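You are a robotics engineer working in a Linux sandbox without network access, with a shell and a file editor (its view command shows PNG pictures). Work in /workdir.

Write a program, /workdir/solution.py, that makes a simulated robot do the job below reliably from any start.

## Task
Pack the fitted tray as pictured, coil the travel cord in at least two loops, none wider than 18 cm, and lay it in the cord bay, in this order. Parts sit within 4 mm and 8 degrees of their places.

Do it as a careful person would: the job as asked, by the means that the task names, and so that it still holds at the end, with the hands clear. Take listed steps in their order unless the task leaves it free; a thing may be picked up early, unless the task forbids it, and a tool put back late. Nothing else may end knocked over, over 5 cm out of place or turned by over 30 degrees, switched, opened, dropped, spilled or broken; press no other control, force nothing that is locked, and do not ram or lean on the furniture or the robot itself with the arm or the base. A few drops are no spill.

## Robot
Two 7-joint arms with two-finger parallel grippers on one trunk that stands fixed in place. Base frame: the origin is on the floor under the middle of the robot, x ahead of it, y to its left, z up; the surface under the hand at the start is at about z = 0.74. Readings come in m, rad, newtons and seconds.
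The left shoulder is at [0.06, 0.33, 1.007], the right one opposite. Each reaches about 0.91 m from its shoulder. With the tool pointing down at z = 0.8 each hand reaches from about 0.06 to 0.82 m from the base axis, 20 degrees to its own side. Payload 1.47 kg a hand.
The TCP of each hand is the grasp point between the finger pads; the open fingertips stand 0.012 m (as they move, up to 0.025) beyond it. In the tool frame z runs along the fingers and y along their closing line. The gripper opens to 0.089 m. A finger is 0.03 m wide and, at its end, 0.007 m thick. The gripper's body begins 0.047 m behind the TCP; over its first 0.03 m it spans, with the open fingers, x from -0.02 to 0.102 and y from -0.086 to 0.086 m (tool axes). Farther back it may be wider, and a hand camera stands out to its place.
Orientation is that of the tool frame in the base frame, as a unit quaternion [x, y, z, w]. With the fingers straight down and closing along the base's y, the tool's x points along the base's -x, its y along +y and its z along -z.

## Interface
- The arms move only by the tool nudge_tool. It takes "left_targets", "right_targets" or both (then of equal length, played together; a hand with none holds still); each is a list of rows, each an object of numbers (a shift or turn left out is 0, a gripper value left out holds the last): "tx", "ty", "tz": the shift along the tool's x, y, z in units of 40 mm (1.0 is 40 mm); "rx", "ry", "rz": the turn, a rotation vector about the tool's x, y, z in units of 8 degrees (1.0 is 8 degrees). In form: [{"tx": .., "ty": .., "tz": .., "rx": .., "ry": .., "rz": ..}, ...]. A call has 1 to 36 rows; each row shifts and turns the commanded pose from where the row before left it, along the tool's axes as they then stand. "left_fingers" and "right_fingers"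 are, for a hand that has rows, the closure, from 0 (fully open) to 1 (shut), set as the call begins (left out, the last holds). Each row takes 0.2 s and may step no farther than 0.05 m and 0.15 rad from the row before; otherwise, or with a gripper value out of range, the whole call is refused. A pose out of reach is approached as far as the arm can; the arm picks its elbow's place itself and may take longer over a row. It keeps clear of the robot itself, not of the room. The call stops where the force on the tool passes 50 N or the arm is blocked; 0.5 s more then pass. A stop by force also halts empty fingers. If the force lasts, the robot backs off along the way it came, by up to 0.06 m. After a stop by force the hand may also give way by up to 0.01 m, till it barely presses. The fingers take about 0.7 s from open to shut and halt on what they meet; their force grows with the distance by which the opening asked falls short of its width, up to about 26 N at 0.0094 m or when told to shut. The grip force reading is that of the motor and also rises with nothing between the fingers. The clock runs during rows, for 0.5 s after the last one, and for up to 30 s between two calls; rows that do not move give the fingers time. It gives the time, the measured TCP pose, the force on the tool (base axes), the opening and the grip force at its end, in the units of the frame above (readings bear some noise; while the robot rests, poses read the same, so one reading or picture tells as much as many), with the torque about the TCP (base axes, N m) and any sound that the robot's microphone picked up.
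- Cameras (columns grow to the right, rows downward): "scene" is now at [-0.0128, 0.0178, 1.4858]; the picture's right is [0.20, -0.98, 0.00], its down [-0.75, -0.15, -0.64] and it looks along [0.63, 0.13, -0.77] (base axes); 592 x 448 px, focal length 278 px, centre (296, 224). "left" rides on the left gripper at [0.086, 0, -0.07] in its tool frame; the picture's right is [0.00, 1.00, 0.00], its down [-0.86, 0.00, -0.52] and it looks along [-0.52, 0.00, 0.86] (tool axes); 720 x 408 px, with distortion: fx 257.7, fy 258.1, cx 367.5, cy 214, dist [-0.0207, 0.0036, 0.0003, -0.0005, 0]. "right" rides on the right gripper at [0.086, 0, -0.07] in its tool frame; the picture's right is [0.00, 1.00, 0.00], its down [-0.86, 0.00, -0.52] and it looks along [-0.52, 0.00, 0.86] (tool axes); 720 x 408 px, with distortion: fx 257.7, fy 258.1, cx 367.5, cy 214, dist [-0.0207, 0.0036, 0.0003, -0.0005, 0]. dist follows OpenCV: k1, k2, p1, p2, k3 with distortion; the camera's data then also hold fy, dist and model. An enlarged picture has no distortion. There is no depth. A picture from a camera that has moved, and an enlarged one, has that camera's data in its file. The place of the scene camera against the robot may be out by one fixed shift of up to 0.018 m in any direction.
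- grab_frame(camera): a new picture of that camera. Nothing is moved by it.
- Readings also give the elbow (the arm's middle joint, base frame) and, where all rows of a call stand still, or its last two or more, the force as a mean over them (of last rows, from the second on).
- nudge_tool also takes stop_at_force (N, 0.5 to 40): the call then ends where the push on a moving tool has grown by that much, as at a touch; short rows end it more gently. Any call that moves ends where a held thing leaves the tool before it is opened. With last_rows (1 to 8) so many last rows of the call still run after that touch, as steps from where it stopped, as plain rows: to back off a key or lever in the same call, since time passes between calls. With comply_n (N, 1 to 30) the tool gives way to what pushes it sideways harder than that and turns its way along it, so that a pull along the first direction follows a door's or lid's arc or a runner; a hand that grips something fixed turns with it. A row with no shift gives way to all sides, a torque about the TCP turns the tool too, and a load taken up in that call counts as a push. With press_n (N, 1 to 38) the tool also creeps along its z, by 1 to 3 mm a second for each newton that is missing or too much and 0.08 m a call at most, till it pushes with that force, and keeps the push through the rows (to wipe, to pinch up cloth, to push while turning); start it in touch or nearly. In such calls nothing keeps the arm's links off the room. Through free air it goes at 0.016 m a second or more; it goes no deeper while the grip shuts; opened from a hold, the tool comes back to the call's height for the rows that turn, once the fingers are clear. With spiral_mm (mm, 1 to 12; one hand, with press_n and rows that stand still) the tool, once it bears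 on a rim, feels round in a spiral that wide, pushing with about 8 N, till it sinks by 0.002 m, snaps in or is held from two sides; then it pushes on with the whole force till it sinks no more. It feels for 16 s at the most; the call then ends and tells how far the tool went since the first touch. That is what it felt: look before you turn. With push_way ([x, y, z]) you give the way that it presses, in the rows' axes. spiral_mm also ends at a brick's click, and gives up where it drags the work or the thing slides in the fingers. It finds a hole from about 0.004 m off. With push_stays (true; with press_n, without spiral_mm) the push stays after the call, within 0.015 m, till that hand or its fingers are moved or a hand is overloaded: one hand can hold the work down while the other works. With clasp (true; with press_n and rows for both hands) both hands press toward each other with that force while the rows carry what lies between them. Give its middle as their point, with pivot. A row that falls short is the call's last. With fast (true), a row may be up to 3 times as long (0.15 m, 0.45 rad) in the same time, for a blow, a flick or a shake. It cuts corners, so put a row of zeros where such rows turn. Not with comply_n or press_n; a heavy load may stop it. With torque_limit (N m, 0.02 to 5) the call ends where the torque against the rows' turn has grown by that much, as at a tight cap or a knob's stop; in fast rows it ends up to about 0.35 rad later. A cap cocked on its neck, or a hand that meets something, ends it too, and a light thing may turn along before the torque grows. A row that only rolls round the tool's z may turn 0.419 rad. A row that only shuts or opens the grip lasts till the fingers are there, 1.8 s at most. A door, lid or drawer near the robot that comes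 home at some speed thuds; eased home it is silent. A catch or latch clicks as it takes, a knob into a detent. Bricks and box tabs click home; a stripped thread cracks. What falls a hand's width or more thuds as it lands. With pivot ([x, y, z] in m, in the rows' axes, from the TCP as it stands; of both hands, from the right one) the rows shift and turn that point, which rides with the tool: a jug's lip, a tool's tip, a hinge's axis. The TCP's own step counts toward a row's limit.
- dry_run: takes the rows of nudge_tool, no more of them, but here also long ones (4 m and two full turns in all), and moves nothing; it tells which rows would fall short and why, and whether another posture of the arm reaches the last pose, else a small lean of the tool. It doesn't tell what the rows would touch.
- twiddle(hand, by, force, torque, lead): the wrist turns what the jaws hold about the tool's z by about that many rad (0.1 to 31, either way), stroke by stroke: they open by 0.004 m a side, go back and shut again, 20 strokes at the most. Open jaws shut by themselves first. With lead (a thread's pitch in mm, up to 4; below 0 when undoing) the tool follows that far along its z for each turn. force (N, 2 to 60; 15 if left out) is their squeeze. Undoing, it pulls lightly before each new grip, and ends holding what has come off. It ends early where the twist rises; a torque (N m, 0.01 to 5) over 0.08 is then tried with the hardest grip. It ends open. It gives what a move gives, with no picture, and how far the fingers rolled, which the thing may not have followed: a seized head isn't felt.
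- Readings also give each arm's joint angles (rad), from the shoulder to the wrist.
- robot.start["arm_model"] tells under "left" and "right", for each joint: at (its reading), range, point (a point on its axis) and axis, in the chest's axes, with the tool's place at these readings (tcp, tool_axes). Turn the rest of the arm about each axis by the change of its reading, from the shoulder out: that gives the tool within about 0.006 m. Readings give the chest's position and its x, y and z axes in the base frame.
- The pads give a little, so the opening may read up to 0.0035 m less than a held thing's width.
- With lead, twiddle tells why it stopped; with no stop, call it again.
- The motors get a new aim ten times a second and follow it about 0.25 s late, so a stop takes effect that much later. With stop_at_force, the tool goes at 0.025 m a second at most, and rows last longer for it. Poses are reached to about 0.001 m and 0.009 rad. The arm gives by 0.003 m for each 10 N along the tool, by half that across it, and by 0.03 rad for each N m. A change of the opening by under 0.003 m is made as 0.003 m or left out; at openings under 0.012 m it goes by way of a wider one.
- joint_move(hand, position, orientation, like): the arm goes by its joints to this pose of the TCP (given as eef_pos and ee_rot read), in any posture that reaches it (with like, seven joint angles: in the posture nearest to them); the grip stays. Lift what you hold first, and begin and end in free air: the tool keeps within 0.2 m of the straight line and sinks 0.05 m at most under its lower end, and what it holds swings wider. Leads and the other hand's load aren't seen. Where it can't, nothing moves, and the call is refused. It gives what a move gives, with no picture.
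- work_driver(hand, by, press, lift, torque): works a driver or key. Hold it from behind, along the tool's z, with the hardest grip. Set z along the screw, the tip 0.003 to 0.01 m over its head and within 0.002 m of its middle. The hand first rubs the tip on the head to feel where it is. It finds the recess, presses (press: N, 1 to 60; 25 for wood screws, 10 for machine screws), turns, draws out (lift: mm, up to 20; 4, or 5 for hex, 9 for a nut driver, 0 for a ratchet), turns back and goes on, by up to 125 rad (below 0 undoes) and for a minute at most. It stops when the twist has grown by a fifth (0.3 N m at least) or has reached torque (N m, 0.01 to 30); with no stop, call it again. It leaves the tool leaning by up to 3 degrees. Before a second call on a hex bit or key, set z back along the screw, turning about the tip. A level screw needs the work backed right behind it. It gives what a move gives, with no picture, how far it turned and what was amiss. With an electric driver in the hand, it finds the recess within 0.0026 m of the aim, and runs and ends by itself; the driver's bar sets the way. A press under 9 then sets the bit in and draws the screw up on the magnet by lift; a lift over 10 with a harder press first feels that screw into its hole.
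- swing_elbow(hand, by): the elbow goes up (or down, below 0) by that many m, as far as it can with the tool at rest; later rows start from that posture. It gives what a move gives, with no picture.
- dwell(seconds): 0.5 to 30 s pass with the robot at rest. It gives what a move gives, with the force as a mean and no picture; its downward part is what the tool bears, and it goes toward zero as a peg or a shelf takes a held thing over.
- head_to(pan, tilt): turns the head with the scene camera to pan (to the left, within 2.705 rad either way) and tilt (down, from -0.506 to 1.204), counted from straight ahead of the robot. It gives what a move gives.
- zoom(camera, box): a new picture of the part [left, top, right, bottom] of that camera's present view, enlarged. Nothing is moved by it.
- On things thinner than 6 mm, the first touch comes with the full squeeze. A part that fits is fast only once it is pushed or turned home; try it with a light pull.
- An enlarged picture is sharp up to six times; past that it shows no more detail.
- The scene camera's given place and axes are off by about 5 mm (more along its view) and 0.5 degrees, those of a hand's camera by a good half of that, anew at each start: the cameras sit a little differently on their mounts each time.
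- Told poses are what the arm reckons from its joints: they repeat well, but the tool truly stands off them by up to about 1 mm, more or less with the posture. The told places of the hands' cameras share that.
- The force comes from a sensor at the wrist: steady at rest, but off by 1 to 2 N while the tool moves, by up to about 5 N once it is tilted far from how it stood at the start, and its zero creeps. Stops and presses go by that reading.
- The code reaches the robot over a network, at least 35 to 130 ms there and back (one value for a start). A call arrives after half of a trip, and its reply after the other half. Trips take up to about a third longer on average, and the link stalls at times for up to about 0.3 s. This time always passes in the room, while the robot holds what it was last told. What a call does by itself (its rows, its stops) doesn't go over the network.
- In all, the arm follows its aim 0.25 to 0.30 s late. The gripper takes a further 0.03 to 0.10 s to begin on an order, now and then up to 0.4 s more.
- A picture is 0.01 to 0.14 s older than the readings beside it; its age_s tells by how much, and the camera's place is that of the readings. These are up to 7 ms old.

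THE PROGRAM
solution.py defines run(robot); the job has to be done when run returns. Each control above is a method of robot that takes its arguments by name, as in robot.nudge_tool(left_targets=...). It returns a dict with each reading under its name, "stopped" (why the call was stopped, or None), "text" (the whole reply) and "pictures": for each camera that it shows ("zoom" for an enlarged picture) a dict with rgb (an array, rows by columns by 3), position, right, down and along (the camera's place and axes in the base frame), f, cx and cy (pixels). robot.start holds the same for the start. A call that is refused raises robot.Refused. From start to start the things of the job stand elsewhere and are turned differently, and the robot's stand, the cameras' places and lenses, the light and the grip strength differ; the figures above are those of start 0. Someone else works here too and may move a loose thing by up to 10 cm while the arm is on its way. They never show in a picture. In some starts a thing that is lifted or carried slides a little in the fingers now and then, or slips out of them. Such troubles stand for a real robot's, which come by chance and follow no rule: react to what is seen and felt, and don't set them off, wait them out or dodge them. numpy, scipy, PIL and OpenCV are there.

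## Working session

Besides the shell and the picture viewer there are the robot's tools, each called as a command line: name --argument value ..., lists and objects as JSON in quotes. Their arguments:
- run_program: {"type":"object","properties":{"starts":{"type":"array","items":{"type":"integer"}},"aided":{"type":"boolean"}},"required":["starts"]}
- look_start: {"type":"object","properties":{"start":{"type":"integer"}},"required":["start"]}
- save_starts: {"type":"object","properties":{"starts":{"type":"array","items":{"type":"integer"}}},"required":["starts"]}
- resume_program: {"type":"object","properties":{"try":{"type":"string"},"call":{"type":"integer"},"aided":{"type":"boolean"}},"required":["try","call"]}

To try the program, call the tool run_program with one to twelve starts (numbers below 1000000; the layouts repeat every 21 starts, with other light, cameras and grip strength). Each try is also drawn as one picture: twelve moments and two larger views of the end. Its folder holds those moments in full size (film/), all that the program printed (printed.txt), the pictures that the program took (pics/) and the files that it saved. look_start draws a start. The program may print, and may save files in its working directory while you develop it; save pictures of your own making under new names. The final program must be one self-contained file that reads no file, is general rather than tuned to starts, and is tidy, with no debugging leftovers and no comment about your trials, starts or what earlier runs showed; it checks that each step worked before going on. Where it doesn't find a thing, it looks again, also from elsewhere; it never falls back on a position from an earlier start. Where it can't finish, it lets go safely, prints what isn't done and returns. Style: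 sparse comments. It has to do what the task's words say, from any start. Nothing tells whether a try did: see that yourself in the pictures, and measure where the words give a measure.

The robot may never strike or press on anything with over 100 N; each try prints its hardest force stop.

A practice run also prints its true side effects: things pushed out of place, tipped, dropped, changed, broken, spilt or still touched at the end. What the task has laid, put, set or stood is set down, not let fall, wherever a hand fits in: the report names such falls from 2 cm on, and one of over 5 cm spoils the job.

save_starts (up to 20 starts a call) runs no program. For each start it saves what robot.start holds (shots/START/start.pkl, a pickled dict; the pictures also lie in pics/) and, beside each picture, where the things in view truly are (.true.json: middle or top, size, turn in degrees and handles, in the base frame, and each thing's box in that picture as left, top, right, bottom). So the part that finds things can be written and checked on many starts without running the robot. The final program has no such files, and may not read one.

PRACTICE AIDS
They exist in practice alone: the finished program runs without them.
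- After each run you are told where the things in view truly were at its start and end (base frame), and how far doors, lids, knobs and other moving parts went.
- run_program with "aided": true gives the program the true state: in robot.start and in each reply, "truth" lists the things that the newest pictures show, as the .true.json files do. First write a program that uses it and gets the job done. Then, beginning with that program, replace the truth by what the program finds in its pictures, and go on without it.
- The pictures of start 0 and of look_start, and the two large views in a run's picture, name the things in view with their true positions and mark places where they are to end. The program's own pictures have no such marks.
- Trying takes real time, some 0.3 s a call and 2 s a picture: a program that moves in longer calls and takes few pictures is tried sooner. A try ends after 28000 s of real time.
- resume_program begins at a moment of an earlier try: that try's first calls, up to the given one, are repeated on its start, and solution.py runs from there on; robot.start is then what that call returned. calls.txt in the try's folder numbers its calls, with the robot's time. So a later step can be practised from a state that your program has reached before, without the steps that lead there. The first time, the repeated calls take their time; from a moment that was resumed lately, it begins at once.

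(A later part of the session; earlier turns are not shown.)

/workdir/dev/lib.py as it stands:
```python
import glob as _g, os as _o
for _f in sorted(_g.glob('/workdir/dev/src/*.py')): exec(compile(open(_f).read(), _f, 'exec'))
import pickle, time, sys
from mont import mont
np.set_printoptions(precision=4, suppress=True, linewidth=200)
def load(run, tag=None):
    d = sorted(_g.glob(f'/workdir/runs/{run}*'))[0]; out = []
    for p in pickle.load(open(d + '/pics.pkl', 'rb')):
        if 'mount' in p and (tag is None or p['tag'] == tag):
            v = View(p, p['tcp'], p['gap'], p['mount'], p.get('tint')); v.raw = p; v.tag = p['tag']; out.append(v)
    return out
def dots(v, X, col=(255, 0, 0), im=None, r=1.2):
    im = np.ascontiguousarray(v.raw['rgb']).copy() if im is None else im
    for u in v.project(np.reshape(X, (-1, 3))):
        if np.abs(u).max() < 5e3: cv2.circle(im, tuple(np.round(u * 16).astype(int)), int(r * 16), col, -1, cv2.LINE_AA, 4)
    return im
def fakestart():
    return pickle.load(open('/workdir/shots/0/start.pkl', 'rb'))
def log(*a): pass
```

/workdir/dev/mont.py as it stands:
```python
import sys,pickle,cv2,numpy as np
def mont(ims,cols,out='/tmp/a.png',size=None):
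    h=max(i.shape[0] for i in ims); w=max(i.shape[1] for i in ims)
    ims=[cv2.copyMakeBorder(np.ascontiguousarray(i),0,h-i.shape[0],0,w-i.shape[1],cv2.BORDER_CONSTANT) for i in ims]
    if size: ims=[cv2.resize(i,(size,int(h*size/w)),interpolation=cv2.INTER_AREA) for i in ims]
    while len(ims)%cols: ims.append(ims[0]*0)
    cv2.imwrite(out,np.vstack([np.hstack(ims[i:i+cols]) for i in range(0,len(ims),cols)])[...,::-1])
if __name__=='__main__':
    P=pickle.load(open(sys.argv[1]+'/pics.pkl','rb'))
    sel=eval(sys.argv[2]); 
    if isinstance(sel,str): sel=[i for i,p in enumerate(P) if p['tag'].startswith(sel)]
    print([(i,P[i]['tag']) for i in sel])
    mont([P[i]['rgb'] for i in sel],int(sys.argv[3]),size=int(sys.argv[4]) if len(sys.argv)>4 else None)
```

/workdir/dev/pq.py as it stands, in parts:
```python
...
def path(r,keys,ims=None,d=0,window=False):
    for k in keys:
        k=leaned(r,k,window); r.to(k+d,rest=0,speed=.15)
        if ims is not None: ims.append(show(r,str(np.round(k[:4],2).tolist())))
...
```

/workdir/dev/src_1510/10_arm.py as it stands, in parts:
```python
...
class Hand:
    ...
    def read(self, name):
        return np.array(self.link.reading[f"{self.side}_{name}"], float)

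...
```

```bash
cd /workdir && cat dev/src/00_head.py dev/src/10_arm.py
```

```text
"""Pack the fitted tray as its leaflet shows, then coil the travel cord into the cord bay."""
import collections
import contextlib
import itertools

import cv2
import numpy as np
from scipy.ndimage import gaussian_filter1d, maximum_filter1d
from scipy.optimize import least_squares
from scipy.spatial import cKDTree
from scipy.spatial.transform import Rotation as Rot

TABLE = 0.74
FLOOR = TABLE + 0.005
RIM = TABLE + 0.0288
UP = np.array([0.0, 0.0, 1.0])
FULL_GAP = 0.0889


class Trouble(Exception):
    """A step did not work out and may be tried again."""


def vec(*values):
    return np.array(values, float)


def unit(v):
    return v / (np.linalg.norm(v, axis=-1, keepdims=True) + 1e-12)


def turn(rotvec):
    return Rot.from_rotvec(rotvec).as_matrix()


def yawed(angle):
    return turn(np.multiply.outer(angle, UP))


def rotvec(R):
    return Rot.from_matrix(R).as_rotvec()


def spin_of(R):
    """The part of a rotation that is a turn about the vertical."""
    return wrap(2 * np.arctan2(*Rot.from_matrix(R).as_quat()[2:]))


def heading(v):
    return np.arctan2(v[..., 1], v[..., 0])


def wrap(angle, period=2 * np.pi):
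    return (angle + period / 2) % period - period / 2


def resample(line, step):
    """Evenly spaced points along a line of points."""
    length = np.r_[0, np.linalg.norm(np.diff(line[:, :3], axis=0), axis=1).cumsum()]
    s = np.linspace(0, length[-1], int(length[-1] / step) + 2)
    return np.array([np.interp(s, length, column) for column in line.T]).T


def aim(yaw=0.0, pitch=0.0, roll=0.0):
    """Fingers down, tipped toward the heading yaw by pitch; at roll 0 the camera leads."""
    return Rot.from_euler("ZYZ", [yaw, -pitch, roll]).as_matrix() @ np.diag([1.0, -1.0, -1.0])


# ---------------------------------------------------------------- arms

def tip_depth(gap):
    """How far the fingertips stand beyond the TCP at this opening."""
    return np.sqrt(0.055 ** 2 - (gap / 2 - 0.009) ** 2) - 0.03004


class Chain:
    """Kinematics of one arm, for many postures at once."""

    def __init__(self, start, side):
        model = start["arm_model"][side]
        origin, axes = np.array(start["chest position"]), np.array(start["chest axes"])
        self.at = np.array(model["at"])
        self.low, self.high = np.array(model["range"]).T
        self.points = origin + np.array(model["point"]) @ axes
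        self.axes = unit(np.array(model["axis"]) @ axes)
        self.tcp = origin + np.array(model["tcp"]) @ axes
        self.tool = turn(rotvec((np.array(model["tool_axes"]) @ axes).T))
        self.cross = np.array([np.cross(np.eye(3), a) for a in self.axes])
        self.shoulder = self.points[0]

    def forward(self, q):
        q = np.atleast_2d(q)
        R, t = np.tile(np.eye(3), (len(q), 1, 1)), np.zeros((len(q), 3))
        points, axes = np.zeros((2, len(q), 7, 3))
        for i, K in enumerate(self.cross):
            points[:, i], axes[:, i] = R @ self.points[i] + t, R @ self.axes[i]
            d = (q[:, i] - self.at[i])[:, None, None]
            R = R @ (np.eye(3) + np.sin(d) * K + (1 - np.cos(d)) * (K @ K))
            t = points[:, i] - R @ self.points[i]
        return R @ self.tcp + t, R @ self.tool, points, axes

    def near_enough(self, p, R):
        """A quick test that leaves out poses far beyond the arm's reach."""
        return np.linalg.norm(p - 0.247 * R[:, :, 2] - self.shoulder, axis=1) < 0.73

    def inverse(self, p, R, q=None, steps=40, swivel=0.0):
        """Joint angles with the elbow high, and how far they miss the pose."""
        p, R = np.atleast_2d(p), np.reshape(R, (-1, 3, 3))
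        if q is None:
            q = np.tile([0, 0.3, 0, 1.5, 0, 1.3, 0], (len(p), 1))
            q[:, 0] = np.sign(self.axes[0, 2]) * heading(p - self.shoulder)
            _, Q, _, axes = self.forward(q)
            Q = turn(np.cross(Q[:, :, 2], R[:, :, 2])) @ Q
            sine = (np.cross(Q[:, :, 0], R[:, :, 0]) * R[:, :, 2]).sum(1) * (axes[:, 6, 2] * -1).round()
            q[:, 6] = np.arctan2(sine, (Q[:, :, 0] * R[:, :, 0]).sum(1))
        q = np.array(np.broadcast_to(q, (len(p), 7)))
        for i in range(steps):
            t, Q, points, axes = self.forward(q)
            miss = np.c_[p - t, 0.3 * rotvec(R @ Q.transpose(0, 2, 1))]
            Jt = np.concatenate([np.cross(axes, t[:, None] - points), 0.3 * axes], 2)
            J = Jt.transpose(0, 2, 1)
            wish = np.zeros_like(q)
            wish[:, 2] = 0.3 * (swivel - q[:, 2]) * (i < steps - 8)
            rest = miss[..., None] - J @ wish[..., None]
            step = wish + (Jt @ np.linalg.solve(J @ Jt + 4e-4 * np.eye(6), rest))[..., 0]
            step *= np.minimum(1, 0.4 / (np.abs(step).max(1, keepdims=True) + 1e-9))
            q = np.clip(q + step, self.low + 0.05, self.high - 0.05)
        return q, np.linalg.norm(miss, axis=1)


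class Link:
    """The robot together with its newest readings."""

    def __init__(self, robot):
        self.robot, self.reading = robot, dict(robot.start)

    def call(self, control, **arguments):
        try:
            reply = getattr(self.robot, control)(**arguments)
        except self.robot.Refused as refusal:
            raise Trouble(f"{control} was refused: {refusal}") from None
        self.reading.update(reply)
        return reply


class Hand:
    def __init__(self, link, side):
        self.link, self.side = link, side
        self.chain = Chain(link.reading, side)
        self.mount, self.tint = np.zeros(6), None

    def read(self, name):
        return np.array(self.link.reading[f"{self.side}_{name}"], float)

    @property
    def p(self):
        return self.read("eef_pos")

    @property
    def R(self):
        return Rot.from_quat(self.read("ee_rot")).as_matrix()

    @property
    def gap(self):
        return float(self.read("finger_gap"))

    def rows(self, poses, step=0.035):
        p, R, rows = self.p, self.R, []
        for q, Q in poses:
            spin = rotvec(R.T @ Q)
            n = max(1, int(np.ceil(max(np.linalg.norm(q - p) / step, np.linalg.norm(spin) / 0.135))))
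            for i in range(n):
                values = np.r_[(q - p) @ R @ turn(spin * i / n) / 0.04, np.degrees(spin) / 8] / n
                rows.append(dict(zip(("tx", "ty", "tz", "rx", "ry", "rz"), values.tolist())))
            p, R = q, Q
        return rows

    def follow(self, poses, step=0.035, **options):
        """Move through the poses; gives the reason if the move was stopped."""
        rows = self.rows(poses, step)
        for i in range(0, len(rows), 36):
            reply = self.link.call("nudge_tool", **{f"{self.side}_targets": rows[i:i + 36]}, **options)
            if reply["stopped"]:
                return reply["stopped"]
        return None

    def move(self, p, R=None, step=0.035, **options):
        return self.follow([(np.array(p, float), self.R if R is None else R)], step, **options)

    def jump(self, p, R, like=None):
        """Go to a pose in free air by the joints."""
        if like is None:
            q, miss = self.chain.inverse(p, R)
            if miss[0] > 0.002:
                raise Trouble("a pose is out of reach")
            like = q[0]
        reply = self.link.call("joint_move", hand=self.side, position=np.array(p, float).tolist(),
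                               orientation=Rot.from_matrix(R).as_quat().tolist(), like=like.tolist())
        if reply["stopped"]:
            raise Trouble(f"the {self.side} arm was stopped: {reply['stopped']}")

    def fingers(self, gap):
        closure = float(np.clip(1 - gap / FULL_GAP, 0, 1))
        self.link.call("nudge_tool", **{f"{self.side}_targets": [{}], f"{self.side}_fingers": closure})
        return self.gap

    def look(self, point=None, size=0.1):
        """An undistorted picture: the whole view, or enlarged round a point."""
        box = [0, 0, 720, 408]
        if point is not None:
            c = ((point - self.p) @ self.R - CAMERA_AT) @ CAMERA_AXES
            half = np.clip(129 * size / c[2], 34, 204) * vec(720 / 408, 1)
            middle = np.clip(vec(367, 214) + 258 * c[:2] / c[2], half, vec(720, 408) - half)
            box = np.r_[middle - half, middle + half].round().astype(int).tolist()
        picture = self.link.call("zoom", camera=self.side, box=box)["pictures"]["zoom"]
        return View(picture, self.p, self.gap, self.mount, self.tint)
```

```bash
cd /workdir && ls runs/063_start45 | head -30; cat dev/t_p.py; for s in 44 45 63 61 54; do echo "== $s"; awk '/PACKED/{f=1} f' runs/064_start$s/log.txt | grep -E '^(straddle|lead |lower|strays|coiled|tuck|draw)' | cut -c1-210 | head -14; done
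```

```text
calls.txt
film
film.png
log.txt
pics
pics.pkl
printed.txt
room.pkl
solution.py
trace_a0.npy
trace_c0.0095.npy
trace_y.npy
trace_z0.npy
trace_z1.npy
trace_z2.npy
import sys; sys.path.insert(0,'/workdir/dev')
from lib import *
ims=[]
for item in sys.argv[1].split():
    run,idx=item.split(':'); vs=load(run)
    for i in eval('['+idx+']'):
        im=np.ascontiguousarray(vs[i].raw['rgb']).copy(); cv2.putText(im,f'{run[-2:]} {i}',(5,25),0,.8,(255,0,0),2); ims.append(im)
mont(ims,int(sys.argv[2]),size=int(sys.argv[3]))
== 44
lower [-223.4  -84.3  785.   185. ] [[57, -26, 24], [29, -21, 31]] #98
lower [-223.4  -64.9  777.   185. ] [[30, 0, 24], [2, -1, 34]] #100
straddle -0.036 0.012 #101
lead [30.8 58.4 73.4] 19 0.03 0.0073 409 #104
lower [-161.1 -125.2  785.   185. ] [[42, 41, 52], [29, 58, 72]] #106
lower [-216.3  -56.5  777.   185. ] [[34, 6, 22], [5, -1, 26]] #108
straddle -0.039 0.012 #109
lead [45.2 78.  80.6] 19 0.037 0.008 455 #112
lower [-128.9 -131.8  785.   185. ] [[52, 62, 52], [46, 79, 76]] #114
lower [-215.9  -59.4  777.   185. ] [[33, 8, 23], [7, 2, 36]] #116
straddle -0.036 0.012 #117
lead [32.2 52.9 69.6] 18 0.032 0.0066 500 #120
lower [-128.8 -131.6  785.   185. ] [[52, 59, 50], [48, 76, 74]] #122
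lower [-216.8  -56.9  777.   185. ] [[34, 7, 23], [5, 1, 29]] #124
== 45
lower [-219.2  -82.6  785.   184.3] [[64, -25, 22], [35, -22, 28]] #106
lower [-215.7  -65.1  777.   184.3] [[32, 3, 26], [4, 0, 36]] #108
straddle -0.036 0.012 #109
lead [30.8  7.6 15.9] 15 0.046 0.0088 474 #112
strays 0 #113
coiled? 0.84 0.46 turns 2.29 [0.1708 0.1489] z 0.757 0.781 [-0.0446 -0.1548  0.7462] out 0.0252 80 #118
draw [-0.043 -0.134] [-0.054 -0.034] 0.0012 None #118
coiled? 0.82 0.34 turns 2.25 [0.1713 0.1516] z 0.759 0.792 [-0.0509 -0.1366  0.768 ] out 0.0246 80 #122
tuck [ 0.1 -0.1  0.8 88.8] 0.026 [0.7 1.  0.8] 0.0 #122
coiled? 0.83 0.33 turns 2.25 [0.173  0.1538] z 0.758 0.79 [-0.0579 -0.1395  0.746 ] out 0.0246 77 #126
draw [-0.043 -0.118] [-0.0528 -0.034 ] 0.0012 None #126
coiled? 0.83 0.34 turns 2.22 [0.1819 0.15  ] z 0.759 0.787 [-0.0699 -0.1356  0.7533] out 0.0248 80 #130
tuck [ 0.1 -0.1  0.8 88.4] 0.026 [ 0.2805  0.2568 -0.4437] 0.0032 #130
coiled? 0.85 0.47 turns 2.21 [0.1929 0.146 ] z 0.755 0.772 [-0.0807 -0.1276  0.7495] out 0.0238 79 #134
== 63
lower [-215.3  -89.6  785.   185. ] [[66, -17, 25], [37, -14, 31]] #96
lower [-215.3  -73.   777.   185. ] [[31, 2, 30], [2, 0, 36]] #98
straddle -0.036 0.012 #99
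lead [33.3 11.5 39.2] 15 0.027 0.0088 406 #102
lower [-204.3  -89.3  785.   185. ] [[24, 9, 42], [-4, 2, 47]] #104
lower [-200.9  -93.3  777.   185. ] [[29, 17, 23], [3, 23, 36]] #106
straddle -0.036 0.041 #107
lead [29.7  6.1 35.3] 15 0.029 0.004 434 #110
lower [-136.4 -137.6  785.   185. ] [[32, 21, 48], [36, 42, 69]] #112
lower [-200.3 -107.2  777.   185. ] [[45, 44, 26], [18, 52, 36]] #114
straddle -0.037 0.042 #115
lead [31.8  9.8 19.9] 16 0.04 0.0112 470 #118
strays 491 #119
strays 415 #120
== 61
lower [-227.7  -83.4  785.   185.5] [[56, -27, 24], [27, -23, 31]] #126
lower [-221.9  -64.7  777.   185.5] [[34, 0, 20], [7, 0, 33]] #128
straddle -0.039 0.012 #129
lead [32.  27.  45.1] 17 0.043 0.0073 534 #132
strays 0 #133
coiled? 0.87 0.61 turns 2.29 [0.1594 0.1658] z 0.764 0.779 [-0.0446 -0.155   0.7502] out 0.0047 35 #138
tuck [ 0.  -0.1  0.8 90.1] 0.026 [-0.2449  0.9401  0.3856] 0.0044 #138
coiled? 0.86 0.56 turns 2.26 [0.1648 0.1618] z 0.762 0.781 [-0.0469 -0.1433  0.7464] out 0.003 70 #142
tuck [ 0.  -0.1  0.8 90. ] 0.026 [-0.1678  0.0779  0.0865] 0.0044 #142
coiled? 0.86 0.12 turns 2.23 [0.1644 0.1699] z 0.758 0.773 [-0.0791 -0.1637  0.7484] out 0.0079 37 #146
coiled? 0.83 0.49 turns 2.18 [0.1649 0.1685] z 0.76 0.782 [-0.0716 -0.1191  0.7517] out 0.0088 37 #150
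draw [-0.031 -0.118] [-0.0437 -0.034 ] 0.0036 None #150
coiled? 0.86 0.53 turns 2.26 [0.1638 0.1677] z 0.758 0.777 [-0.0327 -0.1251  0.757 ] out 0.0201 78 #154
tuck [ 0.1 -0.1  0.8 85.5] 0.026 [ 0.  -0.1  1.2] 0.0044 #154
== 54
lower [-221.3  -85.5  785.   184.9] [[61, -22, 24], [32, -18, 30]] #106
lower [-215.7  -68.3  777.   184.9] [[32, 2, 24], [7, 1, 41]] #108
straddle -0.056 0.012 #109
lead [ 36.3 -25.1 -15.8] 19 0.048 0.0045 453 #112
strays 0 #113
coiled? 0.83 0.41 turns 2.19 [0.1816 0.1694] z 0.763 0.79 [-0.1391 -0.1811  0.7901] out 0.0397 106 #118
draw [-0.047 -0.134] [-0.024 -0.034] 0.0015 None #118
coiled? 0.86 0.58 turns 2.13 [0.199  0.1684] z 0.757 0.777 [-0.1066 -0.1127  0.7477] out 0.024 58 #122
tuck [-0.1 -0.1  0.8 86.6] 0.026 [-0.0021 -0.0472  0.5856] 0.0045 #122
coiled? 0.83 0.42 turns 2.09 [0.1812 0.1615] z 0.759 0.781 [-0.1216 -0.1862  0.7806] out 0.0093 107 #126
draw [-0.047 -0.134] [-0.0348 -0.034 ] 0.0015 None #126
coiled? 0.86 0.57 turns 2.08 [0.1952 0.1709] z 0.758 0.78 [-0.1122 -0.1121  0.7479] out 0.0206 59 #130
tuck [-0.1 -0.1  0.8 91.8] 0.026 [ 0.1177 -0.4982 -0.5144] 0.0039 #130
coiled? 0.82 0.41 turns 2.15 [0.1815 0.1716] z 0.758 0.786 [-0.1189 -0.1862  0.7864] out 0.0123 106 #134
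```

```bash
cd /workdir && python3 dev/t_p.py "064_start44:100,101,102,103,109,110 064_start63:98,99,100,101,106,108" 3 620
```

```text
(no output)
```

View /tmp/a.png

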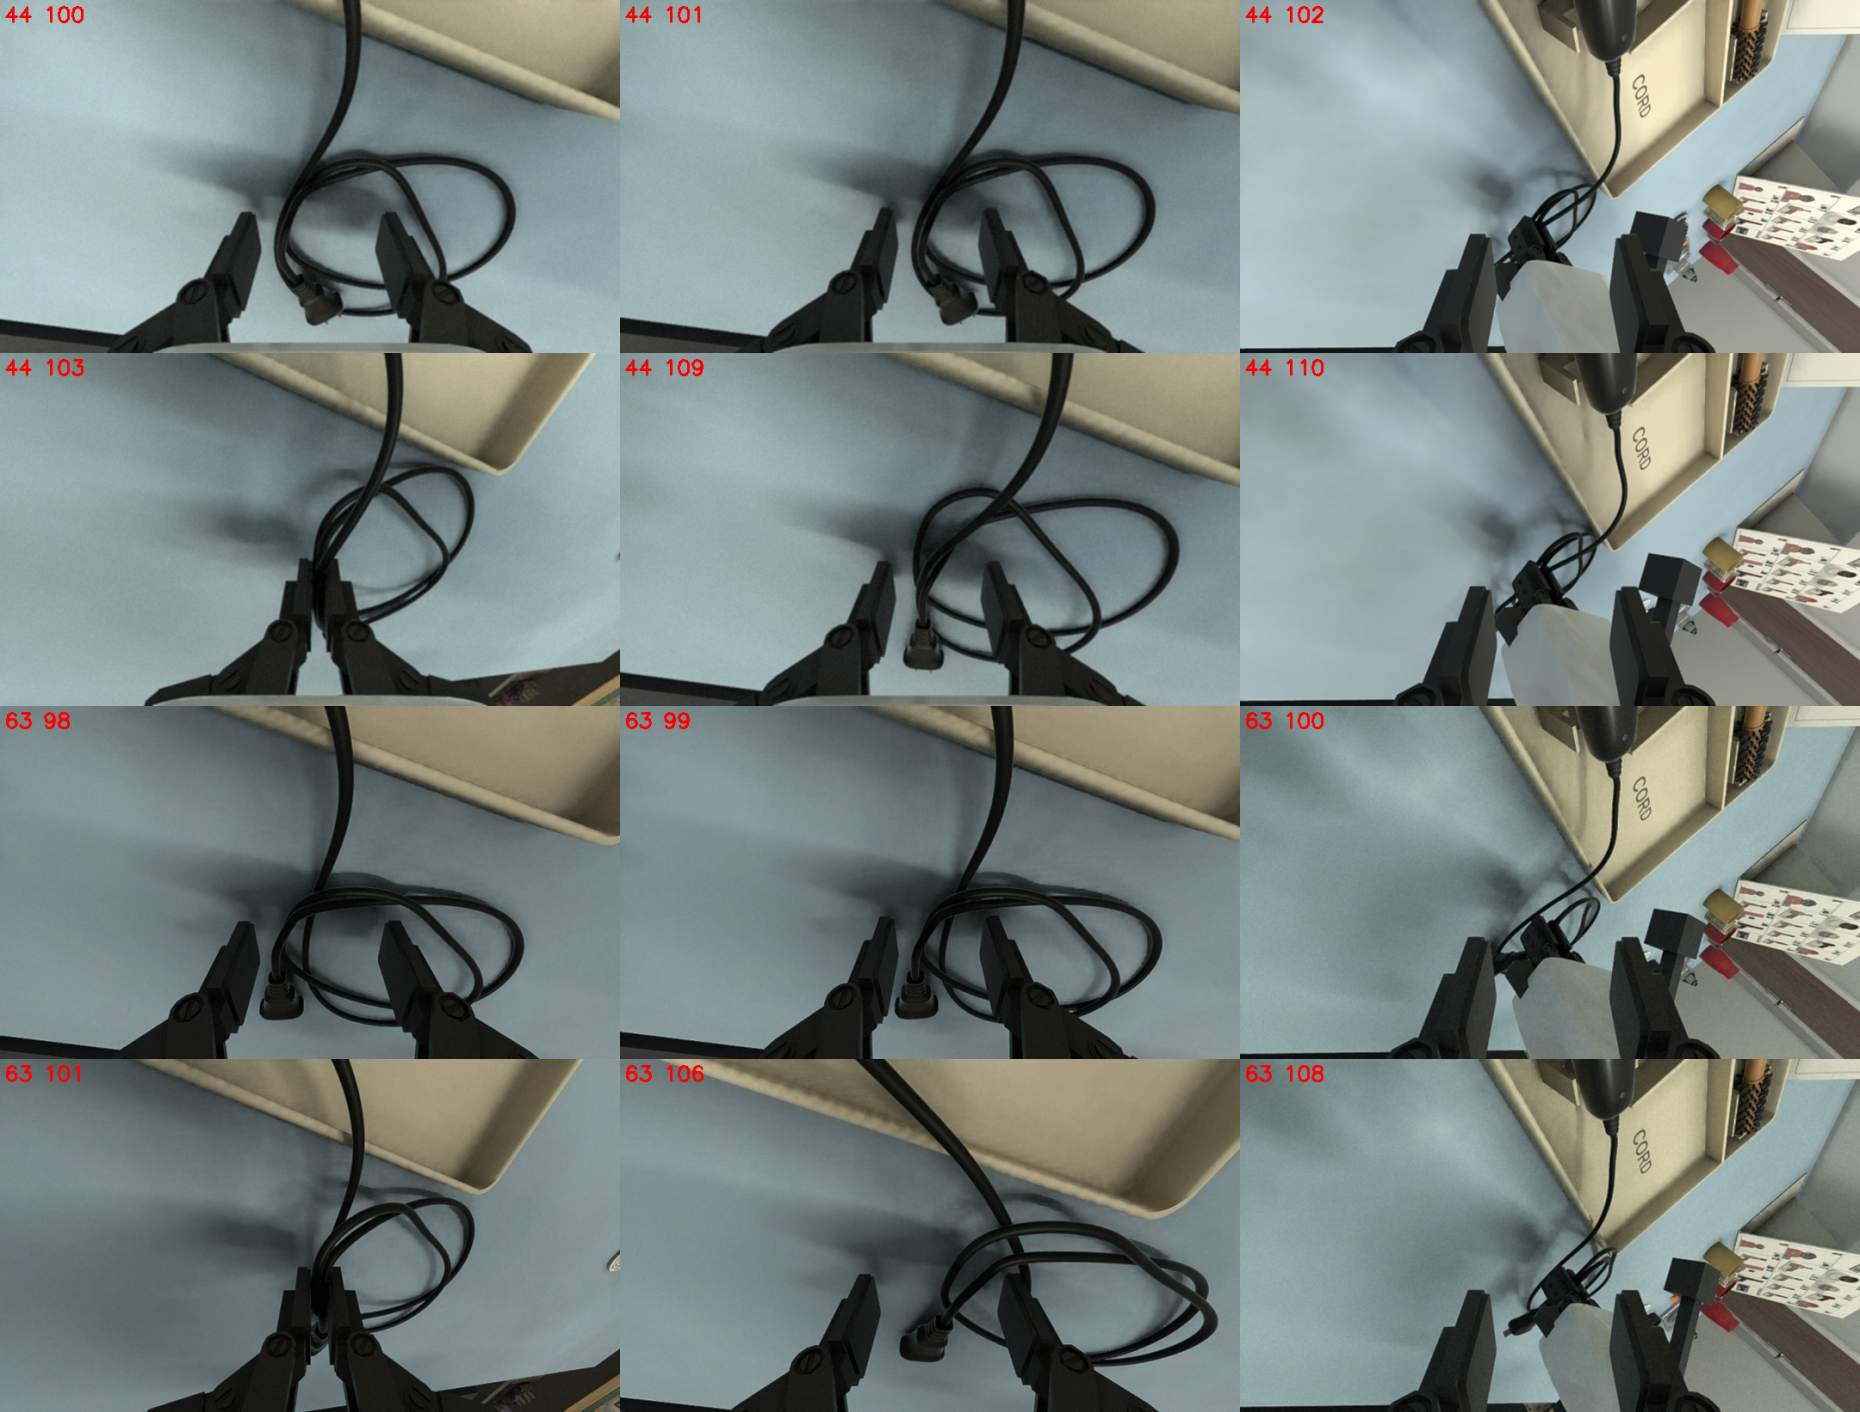

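```bash
cd /workdir && grep -n -A42 'def clamp' runs/063_start45/solution.py; grep -n WORKING runs/063_start45/solution.py; cat dev/e_pinch.py; for r in 060 061 062; do echo == $r; cat runs/${r}_*/log.txt | cut -c1-150 | head -70; done
```

```text
1833:    def clamp(self):
1834-        """Shut the fingers, and again if they halt before they squeeze; tells whether each strand is clamped."""
1835-        hand, force = self.right, 0
1836-        for again in range(4):
1837-            if again:
1838-                hand.fingers(0.004)
1839-            if hand.fingers(0) < 0.0025:
1840-                raise Trouble("the fingers missed the cord")
1841-            before, force = force, hand.read("gripper_force")
1842-            log("pinch", hand.gap, force, again)  #D
1843-            if force > 17 and force < before + 2:
1844-                break
1845-        return hand.gap < STACKED
1846-
1847-    def gather(self, p, R):
1848-        """Find the table with the open fingers, and shut them along it toward p till the strands are clamped."""
1849-        hand, above = self.right, self.right.p
1850-        for wider in (min(hand.gap + 0.018, FULL_GAP), None):
1851-            hand.move(vec(*above[:2], TABLE + tip_depth(hand.gap) - 0.004), R, step=0.001, stop_at_force=3)
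1852-            ground = hand.p[2] - tip_depth(hand.gap)
1853-            log("touch", round(ground, 4))  #D
1854-            if wider is None or ground < TABLE + 0.0032:
1855-                break
1856-            hand.move(hand.p + 0.006 * UP)
1857-            hand.fingers(wider)
1858-        for gap in [*np.arange(hand.gap - 0.01, 0.011, -0.01), 0]:
1859-            hand.move(vec(*p[:2], ground + tip_depth(max(gap, 0.005)) + 0.0002), R, right_fingers=1 - gap / FULL_GAP)
1860-        p = hand.p
1861-        for gap, twist in WORKING:
1862-            if self.clamp():
1863-                return
1864-            hand.move(p, yawed(twist) @ R, right_fingers=1 - gap / FULL_GAP)
1865-        self.clamp()
1866-
1867-    def pinch(self, cross):
1868-        """Grip both strands at the crossing, with the wrist flipped so that it can turn on afterwards."""
1869-        hand = self.right
1870-        key = self.key(vec(*cross.point[:2], TABLE + tip_depth(0.005)), cross.heading)
1871-        p, R = self.pose(key, True)
1872-        for height, swivel in ((0.16, 0.35), (0.22, 0.2), (0.13, 0.5), (0.27, 0.35)):
1873-            q, _ = hand.chain.inverse(p + height * UP, R @ yawed(np.pi))
1874-            q[0, 4:6] = 2.9, -q[0, 5]
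1875-            with contextlib.suppress(Trouble):
1646:WORKING = ((0.012, 0), (0.014, 0.2), (0.014, -0.2), (0.02, 0.3), (0.02, -0.3), (0.026, 0))  # openings and turns that settle them
1861:        for gap, twist in WORKING:
def run(robot):
    b=restore(robot); h=b.right; R=h.R; p=h.p; ground=p[2]-tip_depth(h.gap)
    def show(t): print(t, round(h.gap*1e4), h.read('gripper_force').round(1), end=' | ')
    def step(g, tw=0): h.move(vec(*q[:2], ground + tip_depth(max(g, 0.005)) + 0.0002), yawed(tw)@R, right_fingers=1 - g / FULL_GAP)
    for i,(dx,dy,tw) in enumerate([(-3,0,0),(3,0,.1),(0,3,-.1),(-6,0,0),(6,0,0),(0,-3,.2),(0,0,-.2),(-4,0,.1),(4,0,-.1)]):
        q=p+R@vec(dx,dy,0)/1000
        if i: step(.04); step(.072,tw)
        for g in [*np.arange(h.gap - 0.01, 0.011, -0.01), 0]: step(g,tw)
        h.fingers(0); show(f'\nW{i}')
        for d in (-.0035, -.001, .0005, .0032):
            if h.read('gripper_force')>17: break
            t=b.link.reading['time']; h.fingers(h.gap+d); show(f'd{d} {b.link.reading["time"]-t:.1f}s'); h.fingers(0); show('shut')
    h.look(); dump()
== 060
== 061
== 062cat: 'runs/060_*/log.txt': No such file or directory
cat: 'runs/061_*/log.txt': No such file or directory
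cat: 'runs/062_*/log.txt': No such file or directory
```

```bash
cd /workdir && for r in 060 061 062; do echo == $r; cat runs/${r}_*/printed.txt | cut -c1-420 | head -24; done
```

```text
== 060
start 724 0.4 0.3 | 624 624 0.5 0.5 | 524 524 0.1 -0.2 | 424 423 0.2 0.7 | 324 324 0.2 -0.3 | 224 228 0.7 0.5 | 124 120 2.0 -0.2 | 0 48 21.1 2.8 | again 48 20.9 2.8 | 
== 061

W0 48 20.9 | 
W0.014 48 20.5 | 
W0.02 48 21.1 | 
W0.014 48 20.8 | 
W0.026 48 21.0 | 
W0.014 48 20.8 | 
W0.02 48 21.1 | 
W0.03 48 21.1 | 
== 062

W0 48 21.0 | 
W1 60 5.9 | d-0.0035 1.6s 52 6.7 | shut 48 21.1 | 
W2 48 20.8 | 
W3 48 20.2 | 
W4 48 20.3 | 
W5 48 20.6 | 
W6 48 20.8 | 
W7 48 13.3 | d-0.0035 0.8s 48 13.4 | shut 48 13.5 | d-0.001 0.8s 52 5.2 | shut 48 20.9 | 
W8 48 20.6 | 
```

```bash
cd /workdir && cat > dev/t_rg.py <<'E'
import sys,glob,re; sys.path.insert(0,'/workdir/dev')
from lib import *
ims=[]
for d in sorted(sum([glob.glob(f'runs/{r}_*') for r in sys.argv[1].split()],[])):
    L=open(d+'/log.txt').read().split('\n')
    i=next((i for i,l in enumerate(L) if l.startswith('straddle')),None)
    if i is None: continue
    n=int(L[i].split('#')[1]); j=next(j for j in range(i,len(L)) if L[j].startswith('lead ') )
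    g=[float(l.split()[1]) for l in L[i:j] if l.startswith('pinch')]
    P=pickle.load(open(d+'/pics.pkl','rb')); im=np.ascontiguousarray(P[n]['rgb']); h,w=im.shape[:2]
    im=im[int(h*.3):,int(w*.3):int(w*.8)]; im=np.clip(im.astype(float)*2.2-10,0,255).astype(np.uint8).copy()
    cv2.putText(im,f'{d[5:8]}_{d[-2:]} {min(g)*1e4:.0f}',(5,25),0,.8,(255,0,0) if min(g)>.0053 else (0,90,0),2); ims.append((min(g)>.0053,im))
ims.sort(key=lambda x:x[0])
mont([i for _,i in ims],7,size=280)
E
python3 dev/t_rg.py "059 063 064"
```

```text
(no output)
```

View /tmp/a.png

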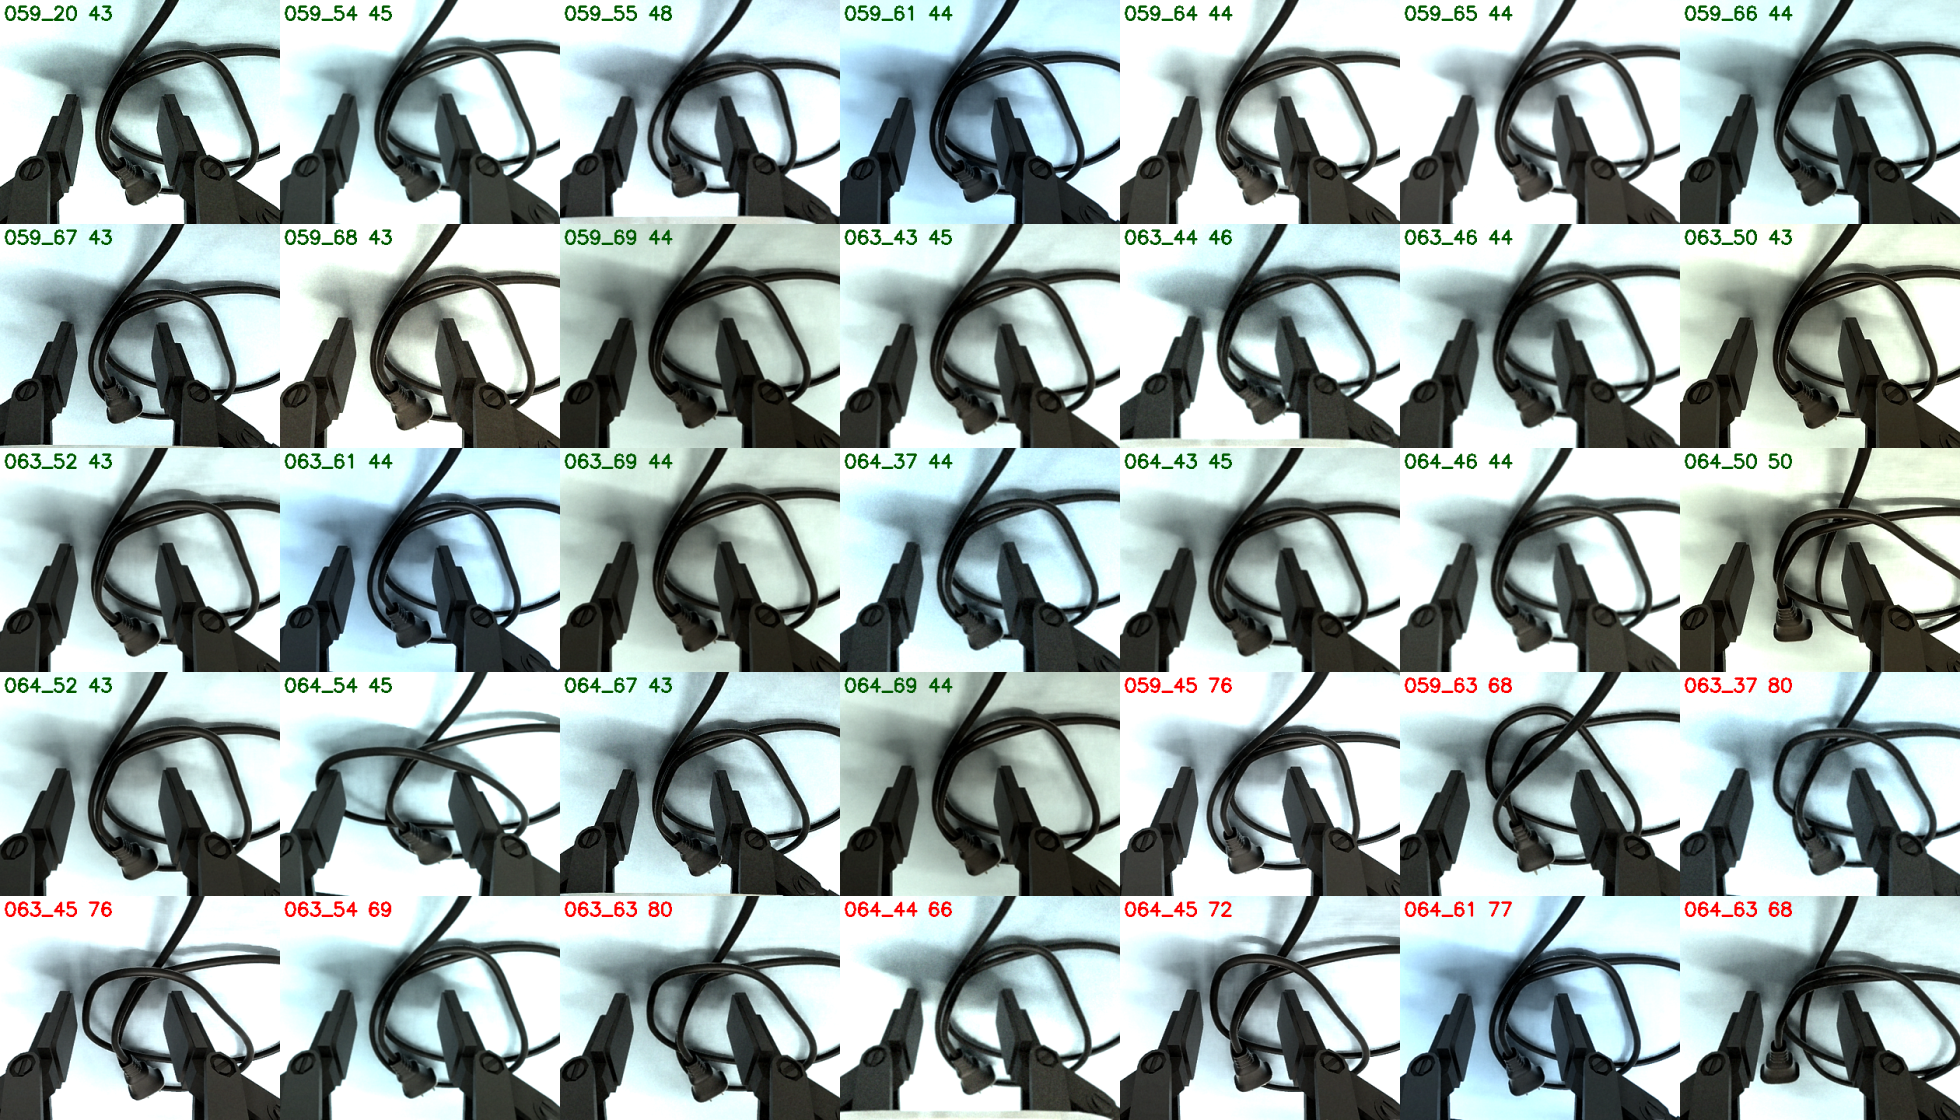

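```bash
cd /workdir && grep -E '^(coiled|tuck|draw)' runs/064_start61/log.txt | cut -c1-150; python3 dev/t_p.py "064_start61:133,134,138,142,150,154,158,162,166,170,174,-4" 4 490
```

```text
coiled? 0.87 0.61 turns 2.29 [0.1594 0.1658] z 0.764 0.779 [-0.0446 -0.155   0.7502] out 0.0047 35 #138
tuck [ 0.  -0.1  0.8 90.1] 0.026 [-0.2449  0.9401  0.3856] 0.0044 #138
coiled? 0.86 0.56 turns 2.26 [0.1648 0.1618] z 0.762 0.781 [-0.0469 -0.1433  0.7464] out 0.003 70 #142
tuck [ 0.  -0.1  0.8 90. ] 0.026 [-0.1678  0.0779  0.0865] 0.0044 #142
coiled? 0.86 0.12 turns 2.23 [0.1644 0.1699] z 0.758 0.773 [-0.0791 -0.1637  0.7484] out 0.0079 37 #146
coiled? 0.83 0.49 turns 2.18 [0.1649 0.1685] z 0.76 0.782 [-0.0716 -0.1191  0.7517] out 0.0088 37 #150
draw [-0.031 -0.118] [-0.0437 -0.034 ] 0.0036 None #150
coiled? 0.86 0.53 turns 2.26 [0.1638 0.1677] z 0.758 0.777 [-0.0327 -0.1251  0.757 ] out 0.0201 78 #154
tuck [ 0.1 -0.1  0.8 85.5] 0.026 [ 0.  -0.1  1.2] 0.0044 #154
coiled? 0.87 0.58 turns 2.21 [0.1654 0.176 ] z 0.758 0.772 [-0.051  -0.1188  0.7553] out 0.0137 35 #158
tuck [ 0.1 -0.1  0.8 94.5] 0.026 [-0.0231  0.0816  0.6556] 0.0044 #158
coiled? 0.87 0.52 turns 2.22 [0.165  0.1732] z 0.759 0.775 [-0.0553 -0.1146  0.7486] out 0.009 36 #162
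draw [-0.027 -0.102] [-0.0442 -0.034 ] 0.0012 None #162
coiled? 0.86 0.43 turns 2.26 [0.1655 0.1684] z 0.757 0.773 [-0.0184 -0.1246  0.7493] out 0.0123 78 #166
tuck [ 0.1 -0.1  0.8 92.4] 0.026 [-0.7061 -0.0088 -0.1694] 0.0044 #166
coiled? 0.87 0.53 turns 2.22 [0.1615 0.1778] z 0.759 0.775 [-0.0541 -0.1143  0.7551] out 0.0117 36 #170
tuck [ 0.1 -0.1  0.8 91. ] 0.026 [ 0.0125  0.3726 -0.0986] 0.0044 #170
coiled? 0.86 0.54 turns 2.19 [0.1617 0.1776] z 0.756 0.773 [-0.0642 -0.1089  0.7486] out 0.0081 37 #174
draw [-0.023 -0.106] [-0.0435 -0.034 ] 0.0015 None #174
coiled? 0.86 0.42 turns 2.22 [0.1686 0.1667] z 0.757 0.777 [-0.0184 -0.1281  0.7602] out 0.0104 77 #178
```

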